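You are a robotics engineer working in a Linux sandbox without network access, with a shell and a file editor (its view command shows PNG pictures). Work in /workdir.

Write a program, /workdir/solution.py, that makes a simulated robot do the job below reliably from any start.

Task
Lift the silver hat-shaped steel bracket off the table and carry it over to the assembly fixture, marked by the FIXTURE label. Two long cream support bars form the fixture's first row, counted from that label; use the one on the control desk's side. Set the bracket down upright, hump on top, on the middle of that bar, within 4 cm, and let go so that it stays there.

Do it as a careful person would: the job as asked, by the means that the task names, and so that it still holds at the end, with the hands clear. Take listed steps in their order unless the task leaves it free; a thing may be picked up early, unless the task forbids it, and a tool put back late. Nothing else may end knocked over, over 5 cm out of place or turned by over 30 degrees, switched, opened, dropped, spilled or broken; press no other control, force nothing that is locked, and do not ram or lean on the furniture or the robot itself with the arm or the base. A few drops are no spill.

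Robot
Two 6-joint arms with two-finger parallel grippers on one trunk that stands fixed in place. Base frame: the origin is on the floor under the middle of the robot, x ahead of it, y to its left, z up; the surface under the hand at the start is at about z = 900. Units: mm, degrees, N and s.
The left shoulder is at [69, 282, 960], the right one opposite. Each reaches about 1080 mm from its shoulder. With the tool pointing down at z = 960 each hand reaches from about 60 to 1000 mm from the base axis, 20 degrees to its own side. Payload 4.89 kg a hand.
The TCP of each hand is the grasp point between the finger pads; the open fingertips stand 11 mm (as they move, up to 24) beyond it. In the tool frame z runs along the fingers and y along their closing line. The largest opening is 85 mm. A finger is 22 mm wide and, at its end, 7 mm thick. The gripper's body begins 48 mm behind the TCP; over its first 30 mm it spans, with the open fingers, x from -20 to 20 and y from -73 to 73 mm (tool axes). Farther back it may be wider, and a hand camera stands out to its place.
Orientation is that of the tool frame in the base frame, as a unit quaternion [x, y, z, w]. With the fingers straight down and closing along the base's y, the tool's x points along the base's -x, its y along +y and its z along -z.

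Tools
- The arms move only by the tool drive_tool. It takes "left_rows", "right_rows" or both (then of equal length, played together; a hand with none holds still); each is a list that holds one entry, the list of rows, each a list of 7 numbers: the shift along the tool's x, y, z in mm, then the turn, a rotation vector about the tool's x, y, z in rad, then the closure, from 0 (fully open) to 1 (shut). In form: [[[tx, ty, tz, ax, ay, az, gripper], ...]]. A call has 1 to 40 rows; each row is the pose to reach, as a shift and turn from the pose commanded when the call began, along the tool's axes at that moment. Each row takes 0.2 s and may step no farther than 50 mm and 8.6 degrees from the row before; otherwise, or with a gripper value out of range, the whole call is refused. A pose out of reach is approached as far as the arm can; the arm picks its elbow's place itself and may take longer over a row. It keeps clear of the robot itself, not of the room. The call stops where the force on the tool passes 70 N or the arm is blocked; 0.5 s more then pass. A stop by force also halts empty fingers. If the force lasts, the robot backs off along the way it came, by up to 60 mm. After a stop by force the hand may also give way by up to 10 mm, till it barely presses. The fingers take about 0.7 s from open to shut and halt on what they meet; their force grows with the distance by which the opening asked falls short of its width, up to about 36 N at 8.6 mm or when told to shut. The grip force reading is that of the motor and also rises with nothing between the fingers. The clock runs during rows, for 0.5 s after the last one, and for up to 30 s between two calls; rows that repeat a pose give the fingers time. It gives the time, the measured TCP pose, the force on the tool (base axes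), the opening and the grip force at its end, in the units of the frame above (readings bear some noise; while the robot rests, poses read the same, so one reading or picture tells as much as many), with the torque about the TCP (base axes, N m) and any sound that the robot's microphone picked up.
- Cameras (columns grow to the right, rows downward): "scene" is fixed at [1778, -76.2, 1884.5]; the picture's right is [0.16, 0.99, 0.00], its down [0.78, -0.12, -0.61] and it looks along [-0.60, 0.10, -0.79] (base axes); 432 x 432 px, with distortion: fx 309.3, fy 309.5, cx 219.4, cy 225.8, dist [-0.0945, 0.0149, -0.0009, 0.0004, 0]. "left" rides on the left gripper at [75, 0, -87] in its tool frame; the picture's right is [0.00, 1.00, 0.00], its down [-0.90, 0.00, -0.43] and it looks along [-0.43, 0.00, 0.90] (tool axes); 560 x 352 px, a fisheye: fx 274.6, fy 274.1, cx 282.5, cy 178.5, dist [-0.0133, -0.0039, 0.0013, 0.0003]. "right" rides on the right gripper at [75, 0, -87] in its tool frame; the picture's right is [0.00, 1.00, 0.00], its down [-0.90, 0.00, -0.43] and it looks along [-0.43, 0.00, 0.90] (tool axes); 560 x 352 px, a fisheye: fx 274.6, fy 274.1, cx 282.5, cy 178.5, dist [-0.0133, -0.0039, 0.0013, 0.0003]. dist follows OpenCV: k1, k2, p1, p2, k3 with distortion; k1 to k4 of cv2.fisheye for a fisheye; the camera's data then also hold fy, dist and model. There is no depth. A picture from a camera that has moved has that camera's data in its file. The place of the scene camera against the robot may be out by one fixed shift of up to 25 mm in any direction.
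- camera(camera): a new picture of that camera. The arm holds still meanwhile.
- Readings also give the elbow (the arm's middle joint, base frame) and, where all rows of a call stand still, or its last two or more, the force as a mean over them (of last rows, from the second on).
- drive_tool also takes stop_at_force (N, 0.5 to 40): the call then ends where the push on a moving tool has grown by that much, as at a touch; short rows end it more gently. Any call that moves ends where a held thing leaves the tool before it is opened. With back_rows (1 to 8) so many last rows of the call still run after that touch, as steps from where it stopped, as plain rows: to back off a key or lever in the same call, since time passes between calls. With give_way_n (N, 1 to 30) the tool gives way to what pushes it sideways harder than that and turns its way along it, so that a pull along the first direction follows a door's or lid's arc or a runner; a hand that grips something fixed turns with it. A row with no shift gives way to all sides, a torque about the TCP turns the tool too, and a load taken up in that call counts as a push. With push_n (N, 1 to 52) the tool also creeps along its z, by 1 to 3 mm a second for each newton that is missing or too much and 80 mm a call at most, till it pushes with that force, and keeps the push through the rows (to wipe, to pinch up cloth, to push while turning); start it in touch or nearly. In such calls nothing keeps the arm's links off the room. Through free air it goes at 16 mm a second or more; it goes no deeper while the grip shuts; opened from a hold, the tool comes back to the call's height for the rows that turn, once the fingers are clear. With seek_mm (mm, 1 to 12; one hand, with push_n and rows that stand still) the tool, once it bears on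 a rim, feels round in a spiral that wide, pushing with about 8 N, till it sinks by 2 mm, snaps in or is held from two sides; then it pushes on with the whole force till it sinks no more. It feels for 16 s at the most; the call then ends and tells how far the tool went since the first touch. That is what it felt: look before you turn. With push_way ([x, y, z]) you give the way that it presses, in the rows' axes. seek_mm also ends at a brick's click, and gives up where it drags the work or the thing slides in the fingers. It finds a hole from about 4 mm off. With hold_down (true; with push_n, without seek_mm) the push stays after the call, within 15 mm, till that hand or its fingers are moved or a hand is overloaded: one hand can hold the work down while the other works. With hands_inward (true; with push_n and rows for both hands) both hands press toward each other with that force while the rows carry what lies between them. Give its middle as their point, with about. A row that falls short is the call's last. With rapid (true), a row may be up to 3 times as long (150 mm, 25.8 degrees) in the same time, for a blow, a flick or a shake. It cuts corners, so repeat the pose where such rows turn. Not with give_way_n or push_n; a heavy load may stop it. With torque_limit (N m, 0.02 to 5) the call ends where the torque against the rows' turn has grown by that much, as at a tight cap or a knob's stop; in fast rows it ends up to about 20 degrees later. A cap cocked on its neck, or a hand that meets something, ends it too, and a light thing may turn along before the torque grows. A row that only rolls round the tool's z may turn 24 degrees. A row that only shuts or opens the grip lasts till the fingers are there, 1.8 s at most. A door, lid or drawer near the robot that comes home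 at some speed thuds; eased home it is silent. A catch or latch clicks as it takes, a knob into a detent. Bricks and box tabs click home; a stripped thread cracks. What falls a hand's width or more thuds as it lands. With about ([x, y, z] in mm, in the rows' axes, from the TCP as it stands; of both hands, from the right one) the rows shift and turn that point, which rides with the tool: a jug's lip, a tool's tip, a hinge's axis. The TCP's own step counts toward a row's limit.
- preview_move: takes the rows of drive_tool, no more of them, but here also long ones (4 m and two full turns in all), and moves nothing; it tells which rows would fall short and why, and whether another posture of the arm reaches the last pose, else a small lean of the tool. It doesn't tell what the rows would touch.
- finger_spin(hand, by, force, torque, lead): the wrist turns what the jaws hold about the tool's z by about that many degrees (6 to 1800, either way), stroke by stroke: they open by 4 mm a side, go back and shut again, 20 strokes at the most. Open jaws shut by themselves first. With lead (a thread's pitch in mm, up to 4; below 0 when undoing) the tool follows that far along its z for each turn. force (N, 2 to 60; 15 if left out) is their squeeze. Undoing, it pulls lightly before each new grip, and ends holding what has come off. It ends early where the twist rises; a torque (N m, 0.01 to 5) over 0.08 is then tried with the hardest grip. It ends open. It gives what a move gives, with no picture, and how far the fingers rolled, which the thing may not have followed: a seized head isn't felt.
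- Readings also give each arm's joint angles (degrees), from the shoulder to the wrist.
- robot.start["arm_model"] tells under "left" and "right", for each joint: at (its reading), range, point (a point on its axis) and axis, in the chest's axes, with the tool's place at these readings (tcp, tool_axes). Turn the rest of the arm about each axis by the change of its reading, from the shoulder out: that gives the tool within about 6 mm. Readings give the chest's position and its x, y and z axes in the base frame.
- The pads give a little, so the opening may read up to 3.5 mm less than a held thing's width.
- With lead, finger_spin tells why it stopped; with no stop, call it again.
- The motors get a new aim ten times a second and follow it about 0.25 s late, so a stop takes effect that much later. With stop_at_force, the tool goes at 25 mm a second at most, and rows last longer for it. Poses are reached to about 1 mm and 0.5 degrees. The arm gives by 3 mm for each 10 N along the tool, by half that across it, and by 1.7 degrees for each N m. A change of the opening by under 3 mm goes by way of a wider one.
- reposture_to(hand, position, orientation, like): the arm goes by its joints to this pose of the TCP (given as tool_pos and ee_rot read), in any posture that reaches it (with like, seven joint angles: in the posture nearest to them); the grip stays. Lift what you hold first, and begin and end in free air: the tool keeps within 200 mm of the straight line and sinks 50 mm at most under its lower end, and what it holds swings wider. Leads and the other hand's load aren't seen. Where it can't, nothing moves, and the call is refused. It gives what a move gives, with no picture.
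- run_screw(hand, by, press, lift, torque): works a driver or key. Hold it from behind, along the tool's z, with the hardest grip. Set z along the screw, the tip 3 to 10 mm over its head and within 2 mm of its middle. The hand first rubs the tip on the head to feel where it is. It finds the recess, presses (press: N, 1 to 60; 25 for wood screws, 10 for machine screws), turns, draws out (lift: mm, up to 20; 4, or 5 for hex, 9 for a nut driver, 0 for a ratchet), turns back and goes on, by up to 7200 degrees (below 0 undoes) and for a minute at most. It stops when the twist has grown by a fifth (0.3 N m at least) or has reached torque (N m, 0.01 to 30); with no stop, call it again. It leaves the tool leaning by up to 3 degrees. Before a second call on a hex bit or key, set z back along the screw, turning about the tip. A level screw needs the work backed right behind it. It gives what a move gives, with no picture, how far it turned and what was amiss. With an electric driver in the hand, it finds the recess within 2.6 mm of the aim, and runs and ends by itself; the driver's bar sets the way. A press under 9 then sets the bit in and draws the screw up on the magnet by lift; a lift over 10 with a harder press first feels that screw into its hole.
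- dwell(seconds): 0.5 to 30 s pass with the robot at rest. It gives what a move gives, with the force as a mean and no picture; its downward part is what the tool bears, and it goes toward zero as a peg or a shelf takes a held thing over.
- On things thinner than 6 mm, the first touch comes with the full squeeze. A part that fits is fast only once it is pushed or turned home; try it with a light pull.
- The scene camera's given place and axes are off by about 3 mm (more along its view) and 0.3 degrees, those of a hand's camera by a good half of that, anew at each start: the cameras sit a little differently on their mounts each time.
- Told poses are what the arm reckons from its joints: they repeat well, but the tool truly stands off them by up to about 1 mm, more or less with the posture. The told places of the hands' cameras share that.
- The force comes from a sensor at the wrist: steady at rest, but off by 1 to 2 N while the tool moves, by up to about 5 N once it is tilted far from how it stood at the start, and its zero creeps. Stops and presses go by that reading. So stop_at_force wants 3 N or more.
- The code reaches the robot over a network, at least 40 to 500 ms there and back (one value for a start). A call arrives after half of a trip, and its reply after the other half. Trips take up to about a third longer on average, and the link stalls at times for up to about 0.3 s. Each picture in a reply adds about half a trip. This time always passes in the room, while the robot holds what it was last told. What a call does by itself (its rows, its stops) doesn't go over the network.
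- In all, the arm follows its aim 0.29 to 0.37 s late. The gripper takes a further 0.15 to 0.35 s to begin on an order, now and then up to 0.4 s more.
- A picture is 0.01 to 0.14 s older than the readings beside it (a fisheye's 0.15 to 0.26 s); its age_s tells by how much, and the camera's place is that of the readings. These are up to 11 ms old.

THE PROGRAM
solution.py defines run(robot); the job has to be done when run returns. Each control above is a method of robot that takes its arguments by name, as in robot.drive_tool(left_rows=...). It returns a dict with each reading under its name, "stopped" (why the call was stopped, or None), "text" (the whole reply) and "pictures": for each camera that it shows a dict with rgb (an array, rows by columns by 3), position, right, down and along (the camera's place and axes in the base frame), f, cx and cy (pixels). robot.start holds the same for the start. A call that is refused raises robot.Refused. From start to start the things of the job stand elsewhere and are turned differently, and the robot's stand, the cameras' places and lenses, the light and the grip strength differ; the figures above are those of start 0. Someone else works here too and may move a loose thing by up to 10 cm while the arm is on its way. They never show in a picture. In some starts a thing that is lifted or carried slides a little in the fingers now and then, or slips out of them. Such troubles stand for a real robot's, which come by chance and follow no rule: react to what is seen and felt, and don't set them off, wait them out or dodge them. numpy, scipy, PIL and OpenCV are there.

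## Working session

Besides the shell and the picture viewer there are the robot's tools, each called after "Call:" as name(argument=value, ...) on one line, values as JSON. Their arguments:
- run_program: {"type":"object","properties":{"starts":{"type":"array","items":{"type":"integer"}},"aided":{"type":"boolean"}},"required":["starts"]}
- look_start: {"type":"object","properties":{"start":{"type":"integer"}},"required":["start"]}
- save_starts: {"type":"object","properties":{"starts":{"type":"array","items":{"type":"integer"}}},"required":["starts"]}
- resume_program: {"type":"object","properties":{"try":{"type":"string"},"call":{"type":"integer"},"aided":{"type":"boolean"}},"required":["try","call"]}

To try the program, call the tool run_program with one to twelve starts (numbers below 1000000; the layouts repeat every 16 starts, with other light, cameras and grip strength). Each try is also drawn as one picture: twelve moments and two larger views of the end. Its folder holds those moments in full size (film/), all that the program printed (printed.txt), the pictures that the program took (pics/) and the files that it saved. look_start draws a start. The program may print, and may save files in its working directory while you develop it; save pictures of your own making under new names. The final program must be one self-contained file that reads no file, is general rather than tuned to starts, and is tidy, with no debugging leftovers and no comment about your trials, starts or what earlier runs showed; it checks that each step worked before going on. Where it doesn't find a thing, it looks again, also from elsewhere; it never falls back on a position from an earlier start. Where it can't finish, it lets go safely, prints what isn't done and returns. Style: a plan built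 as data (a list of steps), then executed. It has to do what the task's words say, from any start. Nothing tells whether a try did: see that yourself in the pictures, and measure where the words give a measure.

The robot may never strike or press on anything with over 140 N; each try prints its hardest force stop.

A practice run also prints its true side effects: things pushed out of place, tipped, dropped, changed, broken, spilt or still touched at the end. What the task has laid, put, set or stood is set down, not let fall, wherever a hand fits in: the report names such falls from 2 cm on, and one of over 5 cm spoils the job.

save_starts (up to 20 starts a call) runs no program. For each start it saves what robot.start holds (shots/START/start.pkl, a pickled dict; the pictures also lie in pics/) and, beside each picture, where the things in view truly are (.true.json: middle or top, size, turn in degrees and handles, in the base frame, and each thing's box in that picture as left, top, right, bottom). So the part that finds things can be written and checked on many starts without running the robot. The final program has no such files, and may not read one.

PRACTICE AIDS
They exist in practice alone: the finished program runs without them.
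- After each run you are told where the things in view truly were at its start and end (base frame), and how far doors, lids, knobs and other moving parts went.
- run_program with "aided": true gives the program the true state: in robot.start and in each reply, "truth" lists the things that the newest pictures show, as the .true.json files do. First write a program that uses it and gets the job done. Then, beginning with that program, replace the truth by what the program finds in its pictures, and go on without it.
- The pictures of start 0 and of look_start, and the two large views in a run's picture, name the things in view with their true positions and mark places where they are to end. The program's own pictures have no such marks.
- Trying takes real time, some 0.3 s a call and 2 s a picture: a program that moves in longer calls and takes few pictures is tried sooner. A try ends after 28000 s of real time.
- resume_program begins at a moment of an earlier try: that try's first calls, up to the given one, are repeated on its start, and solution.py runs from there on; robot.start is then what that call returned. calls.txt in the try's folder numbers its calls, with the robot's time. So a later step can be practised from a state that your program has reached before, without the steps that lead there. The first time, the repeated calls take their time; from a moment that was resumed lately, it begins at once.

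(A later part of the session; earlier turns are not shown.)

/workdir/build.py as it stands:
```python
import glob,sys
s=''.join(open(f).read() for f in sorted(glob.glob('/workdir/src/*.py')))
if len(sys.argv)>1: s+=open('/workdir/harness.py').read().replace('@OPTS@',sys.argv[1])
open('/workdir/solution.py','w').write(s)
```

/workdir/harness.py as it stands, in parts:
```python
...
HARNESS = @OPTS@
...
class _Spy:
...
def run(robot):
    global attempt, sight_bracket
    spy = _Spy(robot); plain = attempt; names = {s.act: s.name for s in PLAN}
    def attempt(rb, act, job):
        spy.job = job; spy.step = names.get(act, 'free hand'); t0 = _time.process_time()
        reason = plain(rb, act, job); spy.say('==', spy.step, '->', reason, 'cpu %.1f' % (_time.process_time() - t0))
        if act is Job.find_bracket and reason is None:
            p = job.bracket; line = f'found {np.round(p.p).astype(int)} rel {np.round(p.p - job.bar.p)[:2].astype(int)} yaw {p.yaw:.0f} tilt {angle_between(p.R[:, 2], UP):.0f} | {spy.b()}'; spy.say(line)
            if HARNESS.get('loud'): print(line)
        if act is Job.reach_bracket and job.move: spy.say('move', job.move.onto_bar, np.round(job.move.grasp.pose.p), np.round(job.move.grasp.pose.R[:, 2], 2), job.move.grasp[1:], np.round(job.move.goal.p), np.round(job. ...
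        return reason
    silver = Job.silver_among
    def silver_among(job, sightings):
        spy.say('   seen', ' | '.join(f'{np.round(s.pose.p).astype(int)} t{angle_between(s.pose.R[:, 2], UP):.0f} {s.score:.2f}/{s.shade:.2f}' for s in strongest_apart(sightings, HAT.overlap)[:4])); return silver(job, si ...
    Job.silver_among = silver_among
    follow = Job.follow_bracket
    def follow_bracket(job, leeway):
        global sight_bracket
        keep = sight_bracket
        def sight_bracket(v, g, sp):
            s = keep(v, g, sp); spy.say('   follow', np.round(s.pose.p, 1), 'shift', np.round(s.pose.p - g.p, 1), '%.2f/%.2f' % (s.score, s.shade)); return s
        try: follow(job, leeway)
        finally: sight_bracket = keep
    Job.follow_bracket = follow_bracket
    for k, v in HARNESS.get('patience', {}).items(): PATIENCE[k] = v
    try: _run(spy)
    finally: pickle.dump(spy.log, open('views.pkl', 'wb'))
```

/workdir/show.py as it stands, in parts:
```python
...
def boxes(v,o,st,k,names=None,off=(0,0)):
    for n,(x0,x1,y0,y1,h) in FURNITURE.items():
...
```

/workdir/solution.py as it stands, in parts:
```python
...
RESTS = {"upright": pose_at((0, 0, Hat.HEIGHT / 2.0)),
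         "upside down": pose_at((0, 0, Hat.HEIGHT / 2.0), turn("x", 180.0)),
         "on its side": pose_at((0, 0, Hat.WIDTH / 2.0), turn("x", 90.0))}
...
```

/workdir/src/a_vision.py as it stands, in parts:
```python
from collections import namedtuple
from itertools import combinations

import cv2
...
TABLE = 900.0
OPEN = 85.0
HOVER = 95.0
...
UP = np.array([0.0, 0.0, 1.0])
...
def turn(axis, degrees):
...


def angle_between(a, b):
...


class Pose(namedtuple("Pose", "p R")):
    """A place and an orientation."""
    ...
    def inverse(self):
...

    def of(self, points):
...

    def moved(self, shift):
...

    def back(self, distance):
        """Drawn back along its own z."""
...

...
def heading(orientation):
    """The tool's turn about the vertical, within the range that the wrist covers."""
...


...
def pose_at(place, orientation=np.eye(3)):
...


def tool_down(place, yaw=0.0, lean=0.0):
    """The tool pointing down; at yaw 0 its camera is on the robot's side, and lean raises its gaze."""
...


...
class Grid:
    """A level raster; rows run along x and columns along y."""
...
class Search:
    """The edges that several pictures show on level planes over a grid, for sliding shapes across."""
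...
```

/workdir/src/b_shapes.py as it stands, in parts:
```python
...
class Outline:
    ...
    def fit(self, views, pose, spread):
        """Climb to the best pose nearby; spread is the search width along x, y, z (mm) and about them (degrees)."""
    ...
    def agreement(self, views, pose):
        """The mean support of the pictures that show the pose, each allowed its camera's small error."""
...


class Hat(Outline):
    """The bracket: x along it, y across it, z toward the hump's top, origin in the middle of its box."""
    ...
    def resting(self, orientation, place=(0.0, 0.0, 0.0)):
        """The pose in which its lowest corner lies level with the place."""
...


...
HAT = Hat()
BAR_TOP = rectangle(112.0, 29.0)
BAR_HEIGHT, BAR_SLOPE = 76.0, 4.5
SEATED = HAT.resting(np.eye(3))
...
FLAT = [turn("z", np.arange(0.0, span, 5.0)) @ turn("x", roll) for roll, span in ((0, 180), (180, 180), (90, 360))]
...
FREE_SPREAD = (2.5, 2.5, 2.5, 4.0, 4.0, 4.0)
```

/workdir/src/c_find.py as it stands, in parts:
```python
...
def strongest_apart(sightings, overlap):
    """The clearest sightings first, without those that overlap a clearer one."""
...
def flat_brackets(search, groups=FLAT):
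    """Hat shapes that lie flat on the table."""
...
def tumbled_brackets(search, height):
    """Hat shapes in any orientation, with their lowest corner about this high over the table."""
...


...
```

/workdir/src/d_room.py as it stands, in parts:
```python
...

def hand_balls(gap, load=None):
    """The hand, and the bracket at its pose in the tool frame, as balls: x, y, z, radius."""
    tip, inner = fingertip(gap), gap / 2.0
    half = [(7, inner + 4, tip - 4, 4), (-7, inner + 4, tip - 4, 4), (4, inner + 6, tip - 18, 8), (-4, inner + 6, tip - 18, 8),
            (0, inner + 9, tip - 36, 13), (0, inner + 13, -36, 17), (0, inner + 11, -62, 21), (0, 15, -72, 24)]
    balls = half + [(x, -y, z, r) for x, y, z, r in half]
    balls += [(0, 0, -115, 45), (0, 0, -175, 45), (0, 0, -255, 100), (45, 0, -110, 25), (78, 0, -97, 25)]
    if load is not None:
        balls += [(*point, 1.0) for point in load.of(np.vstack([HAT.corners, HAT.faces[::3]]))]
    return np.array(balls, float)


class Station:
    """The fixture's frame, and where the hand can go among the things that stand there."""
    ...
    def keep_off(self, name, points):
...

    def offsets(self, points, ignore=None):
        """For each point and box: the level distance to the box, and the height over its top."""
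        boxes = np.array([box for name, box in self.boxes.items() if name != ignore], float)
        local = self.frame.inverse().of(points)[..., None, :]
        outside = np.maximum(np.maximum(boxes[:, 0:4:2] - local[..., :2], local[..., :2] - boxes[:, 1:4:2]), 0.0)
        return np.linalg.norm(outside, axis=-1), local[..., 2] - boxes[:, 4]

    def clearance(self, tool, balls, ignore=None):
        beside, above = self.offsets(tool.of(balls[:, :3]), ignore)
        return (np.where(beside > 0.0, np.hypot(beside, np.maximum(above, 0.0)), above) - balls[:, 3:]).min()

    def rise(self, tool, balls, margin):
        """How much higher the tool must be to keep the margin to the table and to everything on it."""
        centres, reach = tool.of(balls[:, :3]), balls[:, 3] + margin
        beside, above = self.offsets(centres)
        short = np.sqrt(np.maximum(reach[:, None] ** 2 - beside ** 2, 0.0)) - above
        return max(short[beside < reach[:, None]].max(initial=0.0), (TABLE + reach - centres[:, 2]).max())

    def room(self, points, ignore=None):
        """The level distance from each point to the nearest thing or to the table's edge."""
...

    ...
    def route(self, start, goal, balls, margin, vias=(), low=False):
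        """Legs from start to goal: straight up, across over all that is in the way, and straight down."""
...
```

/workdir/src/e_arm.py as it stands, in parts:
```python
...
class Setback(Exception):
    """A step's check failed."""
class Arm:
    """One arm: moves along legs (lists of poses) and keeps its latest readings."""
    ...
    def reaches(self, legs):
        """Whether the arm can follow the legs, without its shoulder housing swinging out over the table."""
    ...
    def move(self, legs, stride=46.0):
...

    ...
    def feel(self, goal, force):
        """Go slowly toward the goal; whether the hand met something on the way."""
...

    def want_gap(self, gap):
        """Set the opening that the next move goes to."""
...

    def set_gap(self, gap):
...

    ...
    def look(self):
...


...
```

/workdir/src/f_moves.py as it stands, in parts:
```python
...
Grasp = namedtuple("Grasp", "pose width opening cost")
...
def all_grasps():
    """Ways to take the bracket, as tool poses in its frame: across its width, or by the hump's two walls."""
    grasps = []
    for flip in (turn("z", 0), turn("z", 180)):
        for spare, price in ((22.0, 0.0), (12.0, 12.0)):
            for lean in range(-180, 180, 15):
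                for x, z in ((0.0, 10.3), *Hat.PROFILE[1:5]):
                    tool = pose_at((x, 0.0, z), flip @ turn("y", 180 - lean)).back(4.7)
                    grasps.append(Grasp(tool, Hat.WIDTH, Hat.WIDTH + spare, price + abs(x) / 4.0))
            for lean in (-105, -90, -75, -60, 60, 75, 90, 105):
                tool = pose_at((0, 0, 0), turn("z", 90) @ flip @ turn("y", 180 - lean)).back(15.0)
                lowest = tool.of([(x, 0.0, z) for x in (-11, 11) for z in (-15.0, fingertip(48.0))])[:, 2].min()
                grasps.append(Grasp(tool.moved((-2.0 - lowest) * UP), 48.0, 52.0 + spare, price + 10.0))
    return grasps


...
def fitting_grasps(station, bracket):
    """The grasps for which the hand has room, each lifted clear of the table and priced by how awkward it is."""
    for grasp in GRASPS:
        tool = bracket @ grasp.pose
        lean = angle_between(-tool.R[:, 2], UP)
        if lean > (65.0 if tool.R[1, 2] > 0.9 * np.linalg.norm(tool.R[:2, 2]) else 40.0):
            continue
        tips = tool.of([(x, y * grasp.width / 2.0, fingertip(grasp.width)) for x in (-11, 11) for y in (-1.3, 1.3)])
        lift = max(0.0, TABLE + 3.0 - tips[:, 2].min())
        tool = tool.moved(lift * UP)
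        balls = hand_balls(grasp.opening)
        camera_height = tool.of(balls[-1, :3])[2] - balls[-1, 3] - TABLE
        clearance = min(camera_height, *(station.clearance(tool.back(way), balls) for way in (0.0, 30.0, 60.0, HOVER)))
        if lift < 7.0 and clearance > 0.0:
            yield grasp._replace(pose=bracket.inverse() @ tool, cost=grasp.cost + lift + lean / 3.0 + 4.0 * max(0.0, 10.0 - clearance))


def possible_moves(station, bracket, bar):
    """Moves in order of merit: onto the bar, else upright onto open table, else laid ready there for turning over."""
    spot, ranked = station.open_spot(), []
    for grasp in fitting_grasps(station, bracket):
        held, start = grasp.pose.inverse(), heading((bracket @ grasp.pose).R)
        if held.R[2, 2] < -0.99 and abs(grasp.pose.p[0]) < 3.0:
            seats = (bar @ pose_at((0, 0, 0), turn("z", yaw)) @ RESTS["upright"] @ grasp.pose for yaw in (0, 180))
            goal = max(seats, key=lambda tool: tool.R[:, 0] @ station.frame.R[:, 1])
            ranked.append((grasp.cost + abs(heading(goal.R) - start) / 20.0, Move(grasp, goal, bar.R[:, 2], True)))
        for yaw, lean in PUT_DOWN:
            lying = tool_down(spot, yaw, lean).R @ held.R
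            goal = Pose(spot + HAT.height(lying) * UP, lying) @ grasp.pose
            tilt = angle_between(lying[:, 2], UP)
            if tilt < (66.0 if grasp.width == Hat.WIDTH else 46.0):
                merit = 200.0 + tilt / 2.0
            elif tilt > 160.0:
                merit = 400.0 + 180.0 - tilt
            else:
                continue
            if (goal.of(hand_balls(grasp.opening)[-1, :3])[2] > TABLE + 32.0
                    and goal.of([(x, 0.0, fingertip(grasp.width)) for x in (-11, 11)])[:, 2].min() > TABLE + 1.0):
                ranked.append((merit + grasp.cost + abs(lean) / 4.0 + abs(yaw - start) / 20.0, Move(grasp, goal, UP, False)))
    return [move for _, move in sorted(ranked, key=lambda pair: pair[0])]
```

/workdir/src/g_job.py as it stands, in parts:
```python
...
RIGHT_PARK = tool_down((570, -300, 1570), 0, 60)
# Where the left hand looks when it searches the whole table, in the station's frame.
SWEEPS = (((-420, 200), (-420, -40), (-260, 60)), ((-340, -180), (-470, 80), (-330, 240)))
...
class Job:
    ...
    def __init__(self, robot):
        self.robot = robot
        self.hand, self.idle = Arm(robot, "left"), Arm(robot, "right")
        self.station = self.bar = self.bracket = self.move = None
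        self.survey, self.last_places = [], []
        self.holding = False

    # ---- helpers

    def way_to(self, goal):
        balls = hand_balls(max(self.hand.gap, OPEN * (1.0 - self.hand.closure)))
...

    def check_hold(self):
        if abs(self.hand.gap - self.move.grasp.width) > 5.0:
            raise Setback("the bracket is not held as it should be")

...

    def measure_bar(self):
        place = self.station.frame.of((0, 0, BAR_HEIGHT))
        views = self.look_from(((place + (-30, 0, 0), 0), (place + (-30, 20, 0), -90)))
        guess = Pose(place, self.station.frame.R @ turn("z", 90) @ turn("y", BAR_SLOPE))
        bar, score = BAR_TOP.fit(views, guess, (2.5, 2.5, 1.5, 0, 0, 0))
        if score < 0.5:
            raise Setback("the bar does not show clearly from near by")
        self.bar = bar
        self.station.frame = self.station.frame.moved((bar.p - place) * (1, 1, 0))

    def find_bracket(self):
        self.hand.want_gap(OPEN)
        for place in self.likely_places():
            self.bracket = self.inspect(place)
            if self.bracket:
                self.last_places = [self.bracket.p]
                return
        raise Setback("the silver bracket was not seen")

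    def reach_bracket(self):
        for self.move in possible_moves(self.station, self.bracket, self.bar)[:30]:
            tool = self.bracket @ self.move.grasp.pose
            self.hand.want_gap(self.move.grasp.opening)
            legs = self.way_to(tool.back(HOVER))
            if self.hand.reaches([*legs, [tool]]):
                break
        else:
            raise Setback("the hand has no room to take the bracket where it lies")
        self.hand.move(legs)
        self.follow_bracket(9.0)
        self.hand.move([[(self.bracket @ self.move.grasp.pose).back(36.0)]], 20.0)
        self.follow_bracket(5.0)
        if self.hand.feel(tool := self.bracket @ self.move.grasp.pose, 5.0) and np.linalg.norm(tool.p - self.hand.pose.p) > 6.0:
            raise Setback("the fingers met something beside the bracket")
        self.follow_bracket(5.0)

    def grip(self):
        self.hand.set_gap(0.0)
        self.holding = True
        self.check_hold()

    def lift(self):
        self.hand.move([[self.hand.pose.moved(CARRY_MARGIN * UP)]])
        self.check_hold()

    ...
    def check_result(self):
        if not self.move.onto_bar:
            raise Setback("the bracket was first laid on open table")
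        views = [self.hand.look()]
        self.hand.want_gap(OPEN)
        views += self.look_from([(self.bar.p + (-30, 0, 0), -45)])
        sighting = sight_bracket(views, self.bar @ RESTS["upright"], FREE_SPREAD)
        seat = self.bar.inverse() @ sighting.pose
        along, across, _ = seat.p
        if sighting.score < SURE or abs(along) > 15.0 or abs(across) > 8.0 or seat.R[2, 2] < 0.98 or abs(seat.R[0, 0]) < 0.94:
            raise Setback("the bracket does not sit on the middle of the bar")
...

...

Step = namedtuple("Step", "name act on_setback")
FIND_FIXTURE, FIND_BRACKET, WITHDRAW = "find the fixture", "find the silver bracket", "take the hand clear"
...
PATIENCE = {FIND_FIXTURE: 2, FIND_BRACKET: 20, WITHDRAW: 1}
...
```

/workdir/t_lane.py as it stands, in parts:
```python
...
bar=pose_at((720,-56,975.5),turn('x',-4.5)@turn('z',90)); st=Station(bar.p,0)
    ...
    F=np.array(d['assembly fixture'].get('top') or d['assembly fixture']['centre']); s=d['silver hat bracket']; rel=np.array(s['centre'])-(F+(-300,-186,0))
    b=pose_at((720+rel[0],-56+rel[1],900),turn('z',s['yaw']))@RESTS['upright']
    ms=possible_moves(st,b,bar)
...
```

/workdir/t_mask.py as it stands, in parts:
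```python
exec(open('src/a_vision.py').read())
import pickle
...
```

```bash
cd /workdir && python - <<'EOF'
s=open('src/d_room.py').read()
s=s.replace('''        """For each point and box: the level distance to the box, and the height over its top."""
''','''        """For each point and box: the level distance to the box (negative inside), and the height over its top."""
''')
s=s.replace('''        outside = np.maximum(np.maximum(boxes[:, 0:4:2] - local[..., :2], local[..., :2] - boxes[:, 1:4:2]), 0.0)
        return np.linalg.norm(outside, axis=-1), local[..., 2] - boxes[:, 4]
''','''        outside = np.maximum(boxes[:, 0:4:2] - local[..., :2], local[..., :2] - boxes[:, 1:4:2])
        return signed_distance(outside[..., 0], outside[..., 1]), local[..., 2] - boxes[:, 4]
''')
s=s.replace('''    def clearance(self, tool, balls, ignore=None):
        beside, above = self.offsets(tool.of(balls[:, :3]), ignore)
        return (np.where(beside > 0.0, np.hypot(beside, np.maximum(above, 0.0)), above) - balls[:, 3:]).min()
''','''    def clearance(self, tool, balls):
        return (signed_distance(*self.offsets(tool.of(balls[:, :3]))) - balls[:, 3:]).min()

    def bears(self, bracket):
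        """Whether a bracket at this pose would touch the table or a thing on it, rather than float or stick in it."""
        points = bracket.of(HAT.points)
        return abs(min(signed_distance(*self.offsets(points)).min(), points[:, 2].min() - TABLE)) < 10.0
''')
s=s.replace('short = np.sqrt(np.maximum(reach[:, None] ** 2 - beside ** 2, 0.0)) - above','short = np.sqrt(np.maximum(reach[:, None] ** 2 - np.maximum(beside, 0.0) ** 2, 0.0)) - above')
s=s.replace('''def hand_balls(''','''def signed_distance(a, b):
    """The distance to a corner's inside, from the offsets past its two sides."""
    return np.hypot(np.maximum(a, 0.0), np.maximum(b, 0.0)) + np.minimum(np.maximum(a, b), 0.0)


def hand_balls(''')
open('src/d_room.py','w').write(s)

s=open('src/f_moves.py').read()
s=s.replace('''                for x, z in ((0.0, 10.3), *Hat.PROFILE[1:5]):
                    tool = pose_at((x, 0.0, z), flip @ turn("y", 180 - lean)).back(4.7)
                    grasps.append(Grasp(tool, Hat.WIDTH, Hat.WIDTH + spare, price + abs(x) / 4.0))
            for lean in (-105, -90, -75, -60, 60, 75, 90, 105):
''','''                for (x, z), shallow in product(((0.0, 10.3), *Hat.PROFILE[1:5]), (0.0, 8.0)):
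                    tool = pose_at((x, 0.0, z), flip @ turn("y", 180 - lean)).back(4.7 + shallow)
                    grasps.append(Grasp(tool, Hat.WIDTH, Hat.WIDTH + spare, price + abs(x) / 4.0 + 2.0 * shallow))
            for lean in range(-105, 120, 15):
''')
s=s.replace('48.0, 52.0 + spare, price + 10.0))','48.0, 52.0 + spare, price + 10.0 + max(0.0, 60.0 - abs(lean)) / 2.0))')
s=s.replace('if lift < 7.0 and clearance > 0.0:','if lift < 7.0 and clearance > -5.0:')
s=s.replace('cost=grasp.cost + lift + lean / 3.0 + 4.0 * max(0.0, 10.0 - clearance))','cost=grasp.cost + lift + lean / 3.0 + cramped)')
s=s.replace('''        if lift < 7.0 and clearance''','''        cramped = 4.0 * max(0.0, 10.0 - clearance) + 60.0 * max(0.0, 1.0 - clearance)
        if lift < 7.0 and clearance''')
s=s.replace('if held.R[2, 2] < -0.99 and abs(grasp.pose.p[0]) < 3.0:','if grasp.width == Hat.WIDTH and held.R[2, 2] < -0.99 and abs(grasp.pose.p[0]) < 3.0:')
s=s.replace('@ RESTS["upright"] @ grasp.pose','@ SEATED @ grasp.pose')
s=s.replace('goal = Pose(spot + HAT.height(lying) * UP, lying) @ grasp.pose','goal = HAT.resting(lying, spot) @ grasp.pose')
open('src/f_moves.py','w').write(s)
s=open('src/a_vision.py').read()
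s=s.replace('from itertools import combinations\n','from itertools import combinations, product\n')
open('src/a_vision.py','w').write(s)

s=open('src/g_job.py').read()
a=s.index('# Where the left hand looks'); b=s.index('    def check_hold(self):')
s=s[:a]+'''# Places in the station's frame: the nook just before the bar, and where the left hand looks to search the whole table.
NOOK = (-35, 25, 0)
SWEEPS = (((-420, 200), (-420, -40), (-260, 60)), ((-340, -180), (-470, 80), (-330, 240)), ((-110, -110), (-130, 170), (30, 60)))
# Outline support for a sure and for a faint sighting, and the brightness that parts silver from black.
SURE, FAINT, SILVER = 0.42, 0.25, 0.75


class Job:
    """What is known so far, and the steps that change it."""

    def __init__(self, robot):
        self.robot = robot
        self.hand, self.idle = Arm(robot, "left"), Arm(robot, "right")
        self.station = self.nook = self.bar = self.bracket = self.move = None
        self.survey, self.bare_views, self.last_places = [], [], []
        self.holding = False

    # ---- looking

    def way_to(self, goal):
        balls = hand_balls(max(self.hand.gap, OPEN * (1.0 - self.hand.closure)))
        return self.station.route(self.hand.pose, goal, balls, 20.0)

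    def look_at(self, place, yaw, height=220.0):
        """A picture of the place from a clear and reachable pose at this yaw, or None."""
        inward = (self.hand.base - place) * (1, 1, 0)
        for nearer in (0.0, 50.0, 100.0, 150.0):
            tool = tool_down((*place[:2], TABLE + height), yaw)
            tool = tool.moved(45.0 * tool.R[:, 0] + nearer * inward / np.linalg.norm(inward))
            if self.station.rise(tool, hand_balls(OPEN), 20.0) <= 0.0 and self.hand.reaches(legs := self.way_to(tool)):
                self.hand.move(legs)
                return self.hand.look()
        return None

    def look_from(self, outlooks):
        views = [view for view in (self.look_at(*outlook) for outlook in outlooks) if view]
        if not views:
            raise Setback("the hand cannot get a view of the place")
        return views

    def look_around(self, place):
        yaws = (45, -30, -105) if heading(self.hand.pose.R) > -30.0 else (-105, -30, 45)
        return self.look_from((place, yaw) for yaw in yaws)

    def table_search(self, views, grid):
        return Search(views, grid, self.station.room(grid.points(TABLE), "black bracket") > 8.0)

    def discounted(self, sighting):
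        """The sighting, less whatever support the bare fixture gives to the same pose."""
        return sighting._replace(score=sighting.score - max(0.05, HAT.agreement(self.bare_views, sighting.pose) - 0.1))

    def silver_among(self, sightings):
        """The sightings of the silver bracket; a sure one of the black bracket becomes a thing to keep off."""
        silver = []
        for sighting in strongest_apart(sightings, HAT.overlap):
            if sighting.shade > SILVER or sighting.pose.R[2, 2] < 0.98 or sighting.pose.p[2] > TABLE + 18.0:
                silver.append(sighting)
            elif sighting.score > SURE:
                self.station.keep_off("black bracket", sighting.pose.of(HAT.corners))
        return silver

    def likely_places(self):
        """Where the bracket was last, then whatever looks like it in wide views of the table."""
        yield from self.last_places
        grid = Grid(self.station.frame.of((-250, 30, 0)), (320, 420))
        if self.survey:
            views, self.survey = self.survey, []
            sightings = self.silver_among(flat_brackets(self.table_search(views, grid), FLAT[:1]))
            yield from (sighting.pose.p for sighting in sightings[:2] if sighting.score > FAINT)
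        for sweep in SWEEPS:
            views = self.look_from((self.station.frame.of((x, y, 0)), 0, 270.0) for x, y in sweep)
            sightings = self.silver_among(flat_brackets(self.table_search(views, grid)))
            yield from (sighting.pose.p for sighting in sightings[:2] if sighting.score > FAINT)
        yield self.nook

    def inspect(self, place):
        """The pose of the silver bracket near the place, as seen from three sides, or None."""
        views = self.look_around(place)
        sightings = flat_brackets(self.table_search(views, Grid(place, 190)))
        silver = self.silver_among(sightings)
        if not silver or silver[0].score < SURE + 0.1:
            search = Search(views, Grid(place, 150, 3.0))
            for height in (0, 16, 45, BAR_HEIGHT) if place is self.nook else (0,):
                sightings += [self.discounted(s) for s in tumbled_brackets(search, height) if self.station.bears(s.pose)]
            silver = self.silver_among(sightings)
        return silver[0].pose if silver and silver[0].score > SURE else None

    def follow_bracket(self, leeway):
        """Look again; the bracket must still be where it was."""
        sighting = sight_bracket([self.hand.look()], self.bracket, (2, 2, 1.5, 0, 0, 1.5))
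        if sighting.score < 0.3 or np.linalg.norm((sighting.pose.p - self.bracket.p)[:2]) > leeway:
            raise Setback("the bracket is no longer where it was")
        self.bracket = Pose(np.append(sighting.pose.p[:2], self.bracket.p[2]), sighting.pose.R)

    # ---- handling

    def approach(self, short_by):
        """Feel the way along the fingers to this far short of the grasp."""
        goal = (self.bracket @ self.move.grasp.pose).back(short_by)
        if self.hand.feel(goal, 5.0) and np.linalg.norm(goal.p - self.hand.pose.p) > 7.0:
            raise Setback("the fingers met something beside the bracket")

'''+s[b:]
a=s.index('    def measure_bar(self):'); b=s.index('    def lift(self):')
s=s[:a]+'''    def measure_bar(self):
        self.nook = self.station.frame.of(NOOK)
        self.bare_views = self.look_around(self.nook)
        guess = self.station.frame @ pose_at(BAR_HEIGHT * UP, turn("z", 90) @ turn("y", BAR_SLOPE))
        self.bar, score = BAR_TOP.fit(self.bare_views, guess, (3, 3, 1.5, 0, 0, 0))
        if score < 0.5:
            raise Setback("the bar does not show clearly from near by")
        self.station.frame = self.station.frame.moved((self.bar.p - guess.p) * (1, 1, 0))

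    def find_bracket(self):
        self.hand.want_gap(OPEN)
        tried = []
        for place in self.likely_places():
            if np.linalg.norm((place - self.nook)[:2]) < 120.0:
                place = self.nook
            if all(np.linalg.norm((place - other)[:2]) > 60.0 for other in tried):
                tried.append(place)
                self.bracket = self.inspect(place)
                if self.bracket:
                    self.last_places = [self.bracket.p]
                    return
        raise Setback("the silver bracket was not seen")

    def reach_bracket(self):
        for self.move in possible_moves(self.station, self.bracket, self.bar)[:30]:
            tool = self.bracket @ self.move.grasp.pose
            self.hand.want_gap(self.move.grasp.opening)
            legs = self.way_to(tool.back(HOVER))
            if self.hand.reaches([*legs, [tool]]):
                break
        else:
            raise Setback("the hand has no room to take the bracket where it lies")
        self.hand.move(legs)
        self.follow_bracket(9.0)
        self.approach(36.0)
        self.follow_bracket(6.0)
        self.approach(0.0)
        self.follow_bracket(8.0)

    def grip(self):
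        self.hand.set_gap(0.0)
        self.check_hold()
        self.holding = True

'''+s[b:]
s=s.replace('''        sighting = sight_bracket(views, self.bar @ RESTS["upright"], FREE_SPREAD)
''','''        sighting = self.discounted(sight_bracket(views, self.bar @ SEATED, (3, 3, 2, 2, 2, 2)))
''')
s=s.replace('''            self.holding = False
        if self.station and self.hand.pose.p[2] < TABLE + 160.0:
''','''            self.holding = False
        elif self.hand.closure == 1.0:
            self.hand.set_gap(self.move.grasp.opening)
        if self.station and self.hand.pose.p[2] < TABLE + 160.0:
''')
a=s.index('Step = namedtuple')
s=s[:a]+'''# Each step names the step to go back to when its check fails, and how often that may happen.
Step = namedtuple("Step", "name act back_to patience")
FIND_FIXTURE, FIND_BRACKET, WITHDRAW = "find the fixture", "find the silver bracket", "take the hand clear"
PLAN = [
    Step(FIND_FIXTURE, Job.find_fixture, FIND_FIXTURE, 2),
    Step("park the right hand", Job.park_right_hand, FIND_FIXTURE, 1),
    Step("measure the bar on the desk's side", Job.measure_bar, FIND_FIXTURE, 2),
    Step(FIND_BRACKET, Job.find_bracket, FIND_BRACKET, 2),
    Step("reach for the bracket", Job.reach_bracket, FIND_BRACKET, 12),
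    Step("grip the bracket", Job.grip, FIND_BRACKET, 8),
    Step("lift the bracket", Job.lift, FIND_BRACKET, 20),
    Step("carry the bracket", Job.carry, FIND_BRACKET, 20),
    Step("set the bracket down", Job.set_down, FIND_BRACKET, 8),
    Step("let go", Job.let_go, FIND_BRACKET, 3),
    Step("check that it stays on the middle of the bar", Job.check_result, FIND_BRACKET, 15),
    Step(WITHDRAW, Job.withdraw, WITHDRAW, 1),
]


def attempt(robot, act, job):
    """Run one action; the reason why it failed, or None."""
    try:
        act(job)
    except (Setback, robot.Refused) as reason:
        return str(reason)
    return None


def run(robot):
    job = Job(robot)
    names, setbacks = [step.name for step in PLAN], Counter()
    index = 0
    while index < len(PLAN):
        step = PLAN[index]
        reason = attempt(robot, step.act, job)
        if reason is None:
            index += 1
            continue
        print(f"{step.name}: {reason}")
        for _ in range(3):
            if attempt(robot, Job.free_hand, job) is None:
                break
        index = names.index(step.back_to)
        setbacks[step.name] += 1
        if setbacks[step.name] > step.patience:
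            if job.station:
                attempt(robot, Job.withdraw, job)
            print("Not done: " + "; ".join(names[index:]) + ".")
            return
    print("Done.")
'''
open('src/g_job.py','w').write(s)
s=open('src/a_vision.py').read()
s=s.replace('from collections import namedtuple\n','from collections import Counter, namedtuple\n')
open('src/a_vision.py','w').write(s)
s=open('harness.py').read()
s=s.replace("    for k, v in HARNESS.get('patience', {}).items(): PATIENCE[k] = v\n","    for i, st in enumerate(PLAN):\n        for k, v in HARNESS.get('patience', {}).items():\n            if st.name.startswith(k): PLAN[i] = st._replace(patience=v)\n")
s=s.replace("line = f'found {np.round(p.p).astype(int)} rel {np.round(p.p - job.bar.p)[:2].astype(int)} yaw {p.yaw:.0f} tilt {angle_between(p.R[:, 2], UP):.0f} | {spy.b()}'","t = spy.T.get('silver hat bracket'); line = f'@ {np.round(p.p - job.station.frame.p).astype(int)} y{p.yaw:.0f} t{angle_between(p.R[:, 2], UP):.0f}' + (f\" e{np.linalg.norm(p.p - t['centre']):.0f} t{t['tilt']}\" if t else '')")
s=s.replace("    global attempt, sight_bracket\n","    global attempt, sight_bracket, print\n    import builtins\n    def print(*a, **k): builtins.print(*([str(a[0])[:HARNESS.get('cut', 75)], *a[1:]] if 'file' not in k and a else a), **k)\n",1)
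open('harness.py','w').write(s)
EOF
sed -i "s/@RESTS\['upright'\]/@SEATED/" t_lane.py; python t_lane.py | cut -c1-60
cat > t_mv.py <<'EOF'
from dev import *
st=Station(np.array([720,-56,975.]),0); bar=pose_at((720,-56,975.5),turn('x',-4.5)@turn('z',90))
def desc(m,b):
    t=b@m.grasp.pose
    return f'bar={m.onto_bar} g={np.round(m.grasp.pose.p)} head={heading(t.R):.0f} z={np.round(t.R[:,2],2)} w={m.grasp.width} o={m.grasp.opening} c={m.grasp.cost:.0f} goal head={heading(m.goal.R):.0f} z={np.round(m.goal.R[:,2],2)} tilt={angle_between((m.goal@m.grasp.pose.inverse()).R[:,2],UP):.0f}'
rng=np.random.default_rng(0)
if __name__=='__main__':
  for roll in (0,180,90):
    n=ok=tight=0; bad=[]
    while n<60:
        b=HAT.resting(turn('z',rng.uniform(0,360))@turn('x',roll),st.frame.of((rng.uniform(-130,-20),rng.uniform(-110,190),0)))
        if signed_distance(*st.offsets(b.of(HAT.points))).min()<0: continue
        n+=1; ms=possible_moves(st,b,bar); ok+=bool(ms); tight+=bool(ms) and ms[0].grasp.cost>130
        if not ms or ms[0].grasp.cost>130: bad.append((*np.round(b.p-st.frame.p)[:2].astype(int).tolist(),round(b.yaw),ms and round(ms[0].grasp.cost)))
    print(roll,n,ok,tight,bad)
EOF
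python t_mv.py
```

```text
0 [-370.  256.] 5.0 True c0 -370,256,63 -338,205,103 -307,15
1 [-473.  203.] -76.0 True c0 -473,203,47 -419,177,47 -365,1
2 [-319.   13.] -91.0 True c0 -319,13,47 -297,68,47 -266,112
3 [-417.   19.] -115.0 True c0 -417,19,47 -367,52,47 -318,86
4 [-495.   64.] -108.0 True c0 -495,64,47 -436,72,47 -378,80
5 [-502.   40.] 44.0 True c0 -502,40,47 -445,58,47 -388,76,4
6 [-447.  110.] -61.0 True c0 -447,110,47 -387,110,47 -327,1
7 [-306.   63.] 149.0 True c0 -306,63,47 -275,112,47 -216,11
8 [-312. -199.] 76.0 True c0 -312,-199,116 -320,-140,64 -328
9 [-515.    2.] -138.0 True c0 -515,2,47 -461,27,47 -407,52,
10 [-350.  132.] -39.0 True c0 -350,132,47 -293,115,47 -234,
11 [-365.  -25.] 161.0 True c0 -365,-25,47 -333,25,47 -302,7
12 [-309.  -78.] -75.0 True c110 -309,-78,80 -320,-34,55 -30
13 [-457.   57.] -96.0 True c0 -457,57,47 -398,67,47 -340,77
14 [-480.    5.] -129.0 True c0 -480,5,47 -427,33,47 -374,61
15 [-398.  159.] -168.0 True c0 -398,159,47 -342,136,47 -286
0 60 60 1 [(-31, -84, 174, 147)]
180 60 59 4 [(-78, -45, 135, []), (-57, 88, -140, 135), (-48, 91, 52, 271), (-95, -64, -56, 285), (-39, 83, 91, 435)]
90 60 44 3 [(-39, 94, 62, 391), (-61, -42, -22, []), (-45, 104, -159, []), (-58, 171, 123, []), (-36, -78, -62, []), (-88, -61, 28, []), (-101, -90, 18, []), (-69, -55, 15, []), (-75, -37, -176, 184), (-40, -69, -53, []), (-78, -9, -51, []), (-77, -78, 116, 407), (-47, 97, 139, []), (-129, 71, -34, []), (-71, -107, -146, []), (-53, -48, -34, []), (-48, -95, -127, []), (-77, -71, 64, []), (-43, -65, 49, [])]
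```

```bash
cd /workdir && python build.py "dict(loud=1,drops=4,where=(1,3),seed=1,patience={'find the silver':0,'reach':3})"
```

```text
(no output)
```

Call:
run_program(starts=[4,13,14,15], aided=true)

```text
start 4: the program ran to its end; ended at 311 s after 173 calls; force stops 0; side effects: bracket tipped; bracket was dropped, not set down; picture: runs/013_start4/film.png
truly, at the start (base frame, mm): silver hat bracket middle [225.0, 8.0, 911.0], turned -108.0 degrees; assembly fixture top [1020.0, 130.0, 970.0], turned -90.0 degrees; front right clamp arm middle [720.0, -233.0, 1136.0], turned to 115.0 degrees (shut 0.0, open 115.0); fixture clamp switch middle [483.0, -340.0, 988.0], turned to 0.0 degrees (shut 0.0, open 90.0); main switch middle [575.0, -340.0, 988.0], turned to 90.0 degrees (shut 0.0, open 90.0); gun test button middle [483.0, -440.0, 983.0], slid to -0.0 (shut 0.0, open 4.0); far clamp switch middle [575.0, -440.0, 988.0], turned to 90.0 degrees (shut 0.0, open 90.0); black hat bracket middle [310.0, -243.0, 911.0], turned -90.0 degrees; emergency stop button middle [575.0, -540.0, 1001.0], slid to 0.0 (shut 0.0, open 8.0); reset button middle [483.0, -540.0, 983.0], slid to -0.0 (shut 0.0, open 4.0); air valve lever middle [530.0, -641.0, 1069.0], turned to 90.0 degrees (shut 0.0, open 90.0)
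truly, at the end (base frame, mm): silver hat bracket middle [563.0, -112.0, 911.0], turned -134.0 degrees; assembly fixture top [1020.0, 130.0, 970.0], turned -90.0 degrees; front right clamp arm middle [720.0, -233.0, 1136.0], turned to 115.0 degrees (shut 0.0, open 115.0); black hat bracket middle [310.0, -243.0, 911.0], turned -90.0 degrees
truly, parts that move: front right clamp arm turns from 0 (shut) to 115 (open) degrees: 115 at the start, 115 to 115 on the way, 115 at the end; fixture clamp switch turns from 0 (shut) to 90 (open) degrees: 0 at the start, 0 to 0 on the way, 0 at the end; main switch turns from 0 (shut) to 90 (open) degrees: 90 at the start, 90 to 90 on the way, 90 at the end; gun test button slides from 0 (shut) to 4 (open) mm: -0 at the start, -0 to -0 on the way, -0 at the end; far clamp switch turns from 0 (shut) to 90 (open) degrees: 90 at the start, 90 to 90 on the way, 90 at the end; emergency stop button slides from 0 (shut) to 8 (open) mm: 0 at the start, 0 to 0 on the way, 0 at the end; reset button slides from 0 (shut) to 4 (open) mm: -0 at the start, -0 to -0 on the way, -0 at the end; air valve lever turns from 0 (shut) to 90 (open) degrees: 90 at the start, 90 to 90 on the way, 90 at the end
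@ [-496   64   11] y72 t0 e1 t0
carry the bracket: test drop
@ [-53 103  11] y118 t0 e4 t4
reach for the bracket: the bracket is no longer where it was
@ [-101  184   11] y124 t0 e3 t0
carry the bracket: test drop
@ [-157  -57   12] y46 t180 e1 t180
reach for the bracket: the hand has no room to take the bracket where it li
@ [-154  -59   12] y46 t180 e4 t180
reach for the bracket: the fingers met something beside the bracket
@ [-157  -57   12] y46 t180 e2 t180
reach for the bracket: the hand has no room to take the bracket where it li
Not done: find the silver bracket; reach for the bracket; grip the bracket;

start 13: the program ran to its end; ended at 302 s after 182 calls; force stops 0; side effects: none; picture: runs/013_start13/film.png
truly, at the start (base frame, mm): silver hat bracket middle [263.0, 1.0, 911.0], turned -96.0 degrees; assembly fixture top [1020.0, 130.0, 970.0], turned -90.0 degrees; fixture clamp switch middle [483.0, -340.0, 988.0], turned to 0.0 degrees (shut 0.0, open 90.0); main switch middle [575.0, -340.0, 988.0], turned to 90.0 degrees (shut 0.0, open 90.0); front right clamp arm middle [720.0, -233.0, 1136.0], turned to 115.0 degrees (shut 0.0, open 115.0); gun test button middle [483.0, -440.0, 983.0], slid to -0.0 (shut 0.0, open 4.0); far clamp switch middle [575.0, -440.0, 988.0], turned to 90.0 degrees (shut 0.0, open 90.0); front left clamp arm middle [720.0, 492.0, 1136.0], turned to 115.0 degrees (shut 0.0, open 115.0); black hat bracket middle [310.0, -127.0, 911.0], turned -90.0 degrees; emergency stop button middle [575.0, -540.0, 1001.0], slid to 0.0 (shut 0.0, open 8.0); reset button middle [483.0, -540.0, 983.0], slid to -0.0 (shut 0.0, open 4.0); air valve lever middle [530.0, -641.0, 1069.0], turned to 90.0 degrees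 (shut 0.0, open 90.0); sponge middle [850.0, -370.0, 916.0]
truly, at the end (base frame, mm): silver hat bracket middle [720.0, -54.0, 987.0], turned -90.0 degrees; assembly fixture top [1020.0, 130.0, 970.0], turned -90.0 degrees; black hat bracket middle [310.0, -127.0, 911.0], turned -90.0 degrees; front right clamp arm middle [720.0, -233.0, 1136.0], turned to 115.0 degrees (shut 0.0, open 115.0)
truly, parts that move: fixture clamp switch turns from 0 (shut) to 90 (open) degrees: 0 at the start, 0 to 0 on the way, 0 at the end; main switch turns from 0 (shut) to 90 (open) degrees: 90 at the start, 90 to 90 on the way, 90 at the end; front right clamp arm turns from 0 (shut) to 115 (open) degrees: 115 at the start, 115 to 115 on the way, 115 at the end; gun test button slides from 0 (shut) to 4 (open) mm: -0 at the start, -0 to -0 on the way, -0 at the end; far clamp switch turns from 0 (shut) to 90 (open) degrees: 90 at the start, 90 to 90 on the way, 90 at the end; front left clamp arm turns from 0 (shut) to 115 (open) degrees: 115 at the start, 115 to 115 on the way, 115 at the end; emergency stop button slides from 0 (shut) to 8 (open) mm: 0 at the start, 0 to 0 on the way, 0 at the end; reset button slides from 0 (shut) to 4 (open) mm: -0 at the start, -0 to -0 on the way, -0 at the end
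@ [-457   56   11] y84 t0 e1 t0
carry the bracket: test drop
@ [-72  94  11] y38 t0 e1 t0
check that it stays on the middle of the bar: the bracket was first laid on
@ [-390  138   11] y91 t0 e1 t0
reach for the bracket: the bracket is no longer where it was
@ [-461  131   11] y90 t0 e1 t0
carry the bracket: test drop
@ [-3 21 83] y86 t4 e3 t4
carry the bracket: test drop
@ [-2 26 82] y86 t4 e3 t4
carry the bracket: test drop
@ [ 0 31 82] y89 t4 e4 t4
The bracket stands upright on the bar, 1 mm from its middle.
Done.

start 14: the program ran to its end; ended at 203 s after 145 calls; force stops 0; side effects: bracket tipped; picture: runs/013_start14/film.png
truly, at the start (base frame, mm): silver hat bracket middle [240.0, -1.0, 911.0], turned -129.0 degrees; assembly fixture top [1020.0, 180.0, 970.0], turned -90.0 degrees; front right clamp arm middle [720.0, -182.0, 1136.0], turned to 115.0 degrees (shut 0.0, open 115.0); main switch middle [575.0, -290.0, 988.0], turned to 90.0 degrees (shut 0.0, open 90.0); fixture clamp switch middle [483.0, -290.0, 988.0], turned to 0.0 degrees (shut 0.0, open 90.0); far clamp switch middle [575.0, -390.0, 988.0], turned to 90.0 degrees (shut 0.0, open 90.0); gun test button middle [483.0, -390.0, 983.0], slid to -0.0 (shut 0.0, open 4.0); black hat bracket middle [385.0, -120.0, 911.0], turned -90.0 degrees; front left clamp arm middle [720.0, 542.0, 1136.0], turned to 115.0 degrees (shut 0.0, open 115.0); emergency stop button middle [575.0, -490.0, 1001.0], slid to 0.0 (shut 0.0, open 8.0); reset button middle [483.0, -490.0, 983.0], slid to -0.0 (shut 0.0, open 4.0); air valve lever middle [530.0, -591.0, 1069.0], turned to 90.0 degrees (shut 0.0, open 90.0); sponge middle [850.0, -320.0, 916.0]
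truly, at the end (base frame, mm): silver hat bracket middle [418.0, 117.0, 911.0], turned 70.0 degrees; assembly fixture top [1020.0, 180.0, 970.0], turned -90.0 degrees; black hat bracket middle [385.0, -120.0, 911.0], turned -90.0 degrees; front right clamp arm middle [720.0, -182.0, 1136.0], turned to 115.0 degrees (shut 0.0, open 115.0)
truly, parts that move: front right clamp arm turns from 0 (shut) to 115 (open) degrees: 115 at the start, 115 to 115 on the way, 115 at the end; main switch turns from 0 (shut) to 90 (open) degrees: 90 at the start, 90 to 90 on the way, 90 at the end; fixture clamp switch turns from 0 (shut) to 90 (open) degrees: 0 at the start, 0 to 0 on the way, 0 at the end; far clamp switch turns from 0 (shut) to 90 (open) degrees: 90 at the start, 90 to 90 on the way, 90 at the end; gun test button slides from 0 (shut) to 4 (open) mm: -0 at the start, -0 to -0 on the way, -0 at the end; front left clamp arm turns from 0 (shut) to 115 (open) degrees: 115 at the start, 115 to 115 on the way, 115 at the end; emergency stop button slides from 0 (shut) to 8 (open) mm: 0 at the start, 0 to 0 on the way, 0 at the end; reset button slides from 0 (shut) to 4 (open) mm: -0 at the start, -0 to -0 on the way, -0 at the end
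@ [-479    3   11] y50 t0 e2 t0
carry the bracket: test drop
@ [-382   60   11] y64 t0 e2 t0
carry the bracket: test drop
@ [-150  134   12] y86 t180 e2 t180
carry the bracket: stopped in row 6 (left hand): the held thing left the to
find the silver bracket: the hand cannot get a view of the place
Not done: find the silver bracket; reach for the bracket; grip the bracket;

start 15: the program ran to its end; ended at 316 s after 216 calls; force stops 0; side effects: none; picture: runs/013_start15/film.png
truly, at the start (base frame, mm): silver hat bracket middle [322.0, 53.0, 911.0], turned -168.0 degrees; assembly fixture top [1020.0, 80.0, 970.0], turned -90.0 degrees; fixture clamp switch middle [483.0, -390.0, 988.0], turned to 0.0 degrees (shut 0.0, open 90.0); front right clamp arm middle [720.0, -282.0, 1136.0], turned to 115.0 degrees (shut 0.0, open 115.0); main switch middle [575.0, -390.0, 988.0], turned to 90.0 degrees (shut 0.0, open 90.0); black hat bracket middle [388.0, -220.0, 911.0], turned -90.0 degrees; gun test button middle [483.0, -490.0, 983.0], slid to -0.0 (shut 0.0, open 4.0); far clamp switch middle [575.0, -490.0, 988.0], turned to 90.0 degrees (shut 0.0, open 90.0); emergency stop button middle [575.0, -590.0, 1001.0], slid to 0.0 (shut 0.0, open 8.0); reset button middle [483.0, -590.0, 983.0], slid to -0.0 (shut 0.0, open 4.0); front left clamp arm middle [720.0, 442.0, 1136.0], turned to 115.0 degrees (shut 0.0, open 115.0); air valve lever middle [530.0, -691.0, 1069.0], turned to 90.0 degrees (shut 0.0, open 90.0)
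truly, at the end (base frame, mm): silver hat bracket middle [721.0, -104.0, 987.0], turned 91.0 degrees; assembly fixture top [1020.0, 80.0, 970.0], turned -90.0 degrees; black hat bracket middle [388.0, -220.0, 911.0], turned -90.0 degrees; front right clamp arm middle [720.0, -282.0, 1136.0], turned to 115.0 degrees (shut 0.0, open 115.0)
truly, parts that move: fixture clamp switch turns from 0 (shut) to 90 (open) degrees: 0 at the start, 0 to 0 on the way, 0 at the end; front right clamp arm turns from 0 (shut) to 115 (open) degrees: 115 at the start, 115 to 115 on the way, 115 at the end; main switch turns from 0 (shut) to 90 (open) degrees: 90 at the start, 90 to 90 on the way, 90 at the end; gun test button slides from 0 (shut) to 4 (open) mm: -0 at the start, -0 to -0 on the way, -0 at the end; far clamp switch turns from 0 (shut) to 90 (open) degrees: 90 at the start, 90 to 90 on the way, 90 at the end; emergency stop button slides from 0 (shut) to 8 (open) mm: 0 at the start, 0 to 0 on the way, 0 at the end; reset button slides from 0 (shut) to 4 (open) mm: -0 at the start, -0 to -0 on the way, -0 at the end; front left clamp arm turns from 0 (shut) to 115 (open) degrees: 115 at the start, 115 to 115 on the way, 115 at the end
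@ [-399  158   11] y12 t0 e1 t0
reach for the bracket: the bracket is no longer where it was
@ [-374  227   11] y11 t0 e1 t0
carry the bracket: test drop
@ [-92 -70  12] y117 t180 e3 t180
check that it stays on the middle of the bar: the bracket was first laid on
@ [-380  116   12] y91 t180 e2 t180
check that it stays on the middle of the bar: the bracket was first laid on
@ [-381  100   11] y90 t0 e1 t0
carry the bracket: test drop
@ [-48  85  19] y69 t14 e4 t14
check that it stays on the middle of the bar: the bracket was first laid on
@ [-381  114   11] y0 t0 e1 t0
carry the bracket: test drop
@ [-71  81  11] y169 t0 e1 t0
carry the bracket: test drop
@ [-1  6 84] y92 t5 e4 t4
The bracket stands upright on the bar, 0 mm from its middle.
Done.
```

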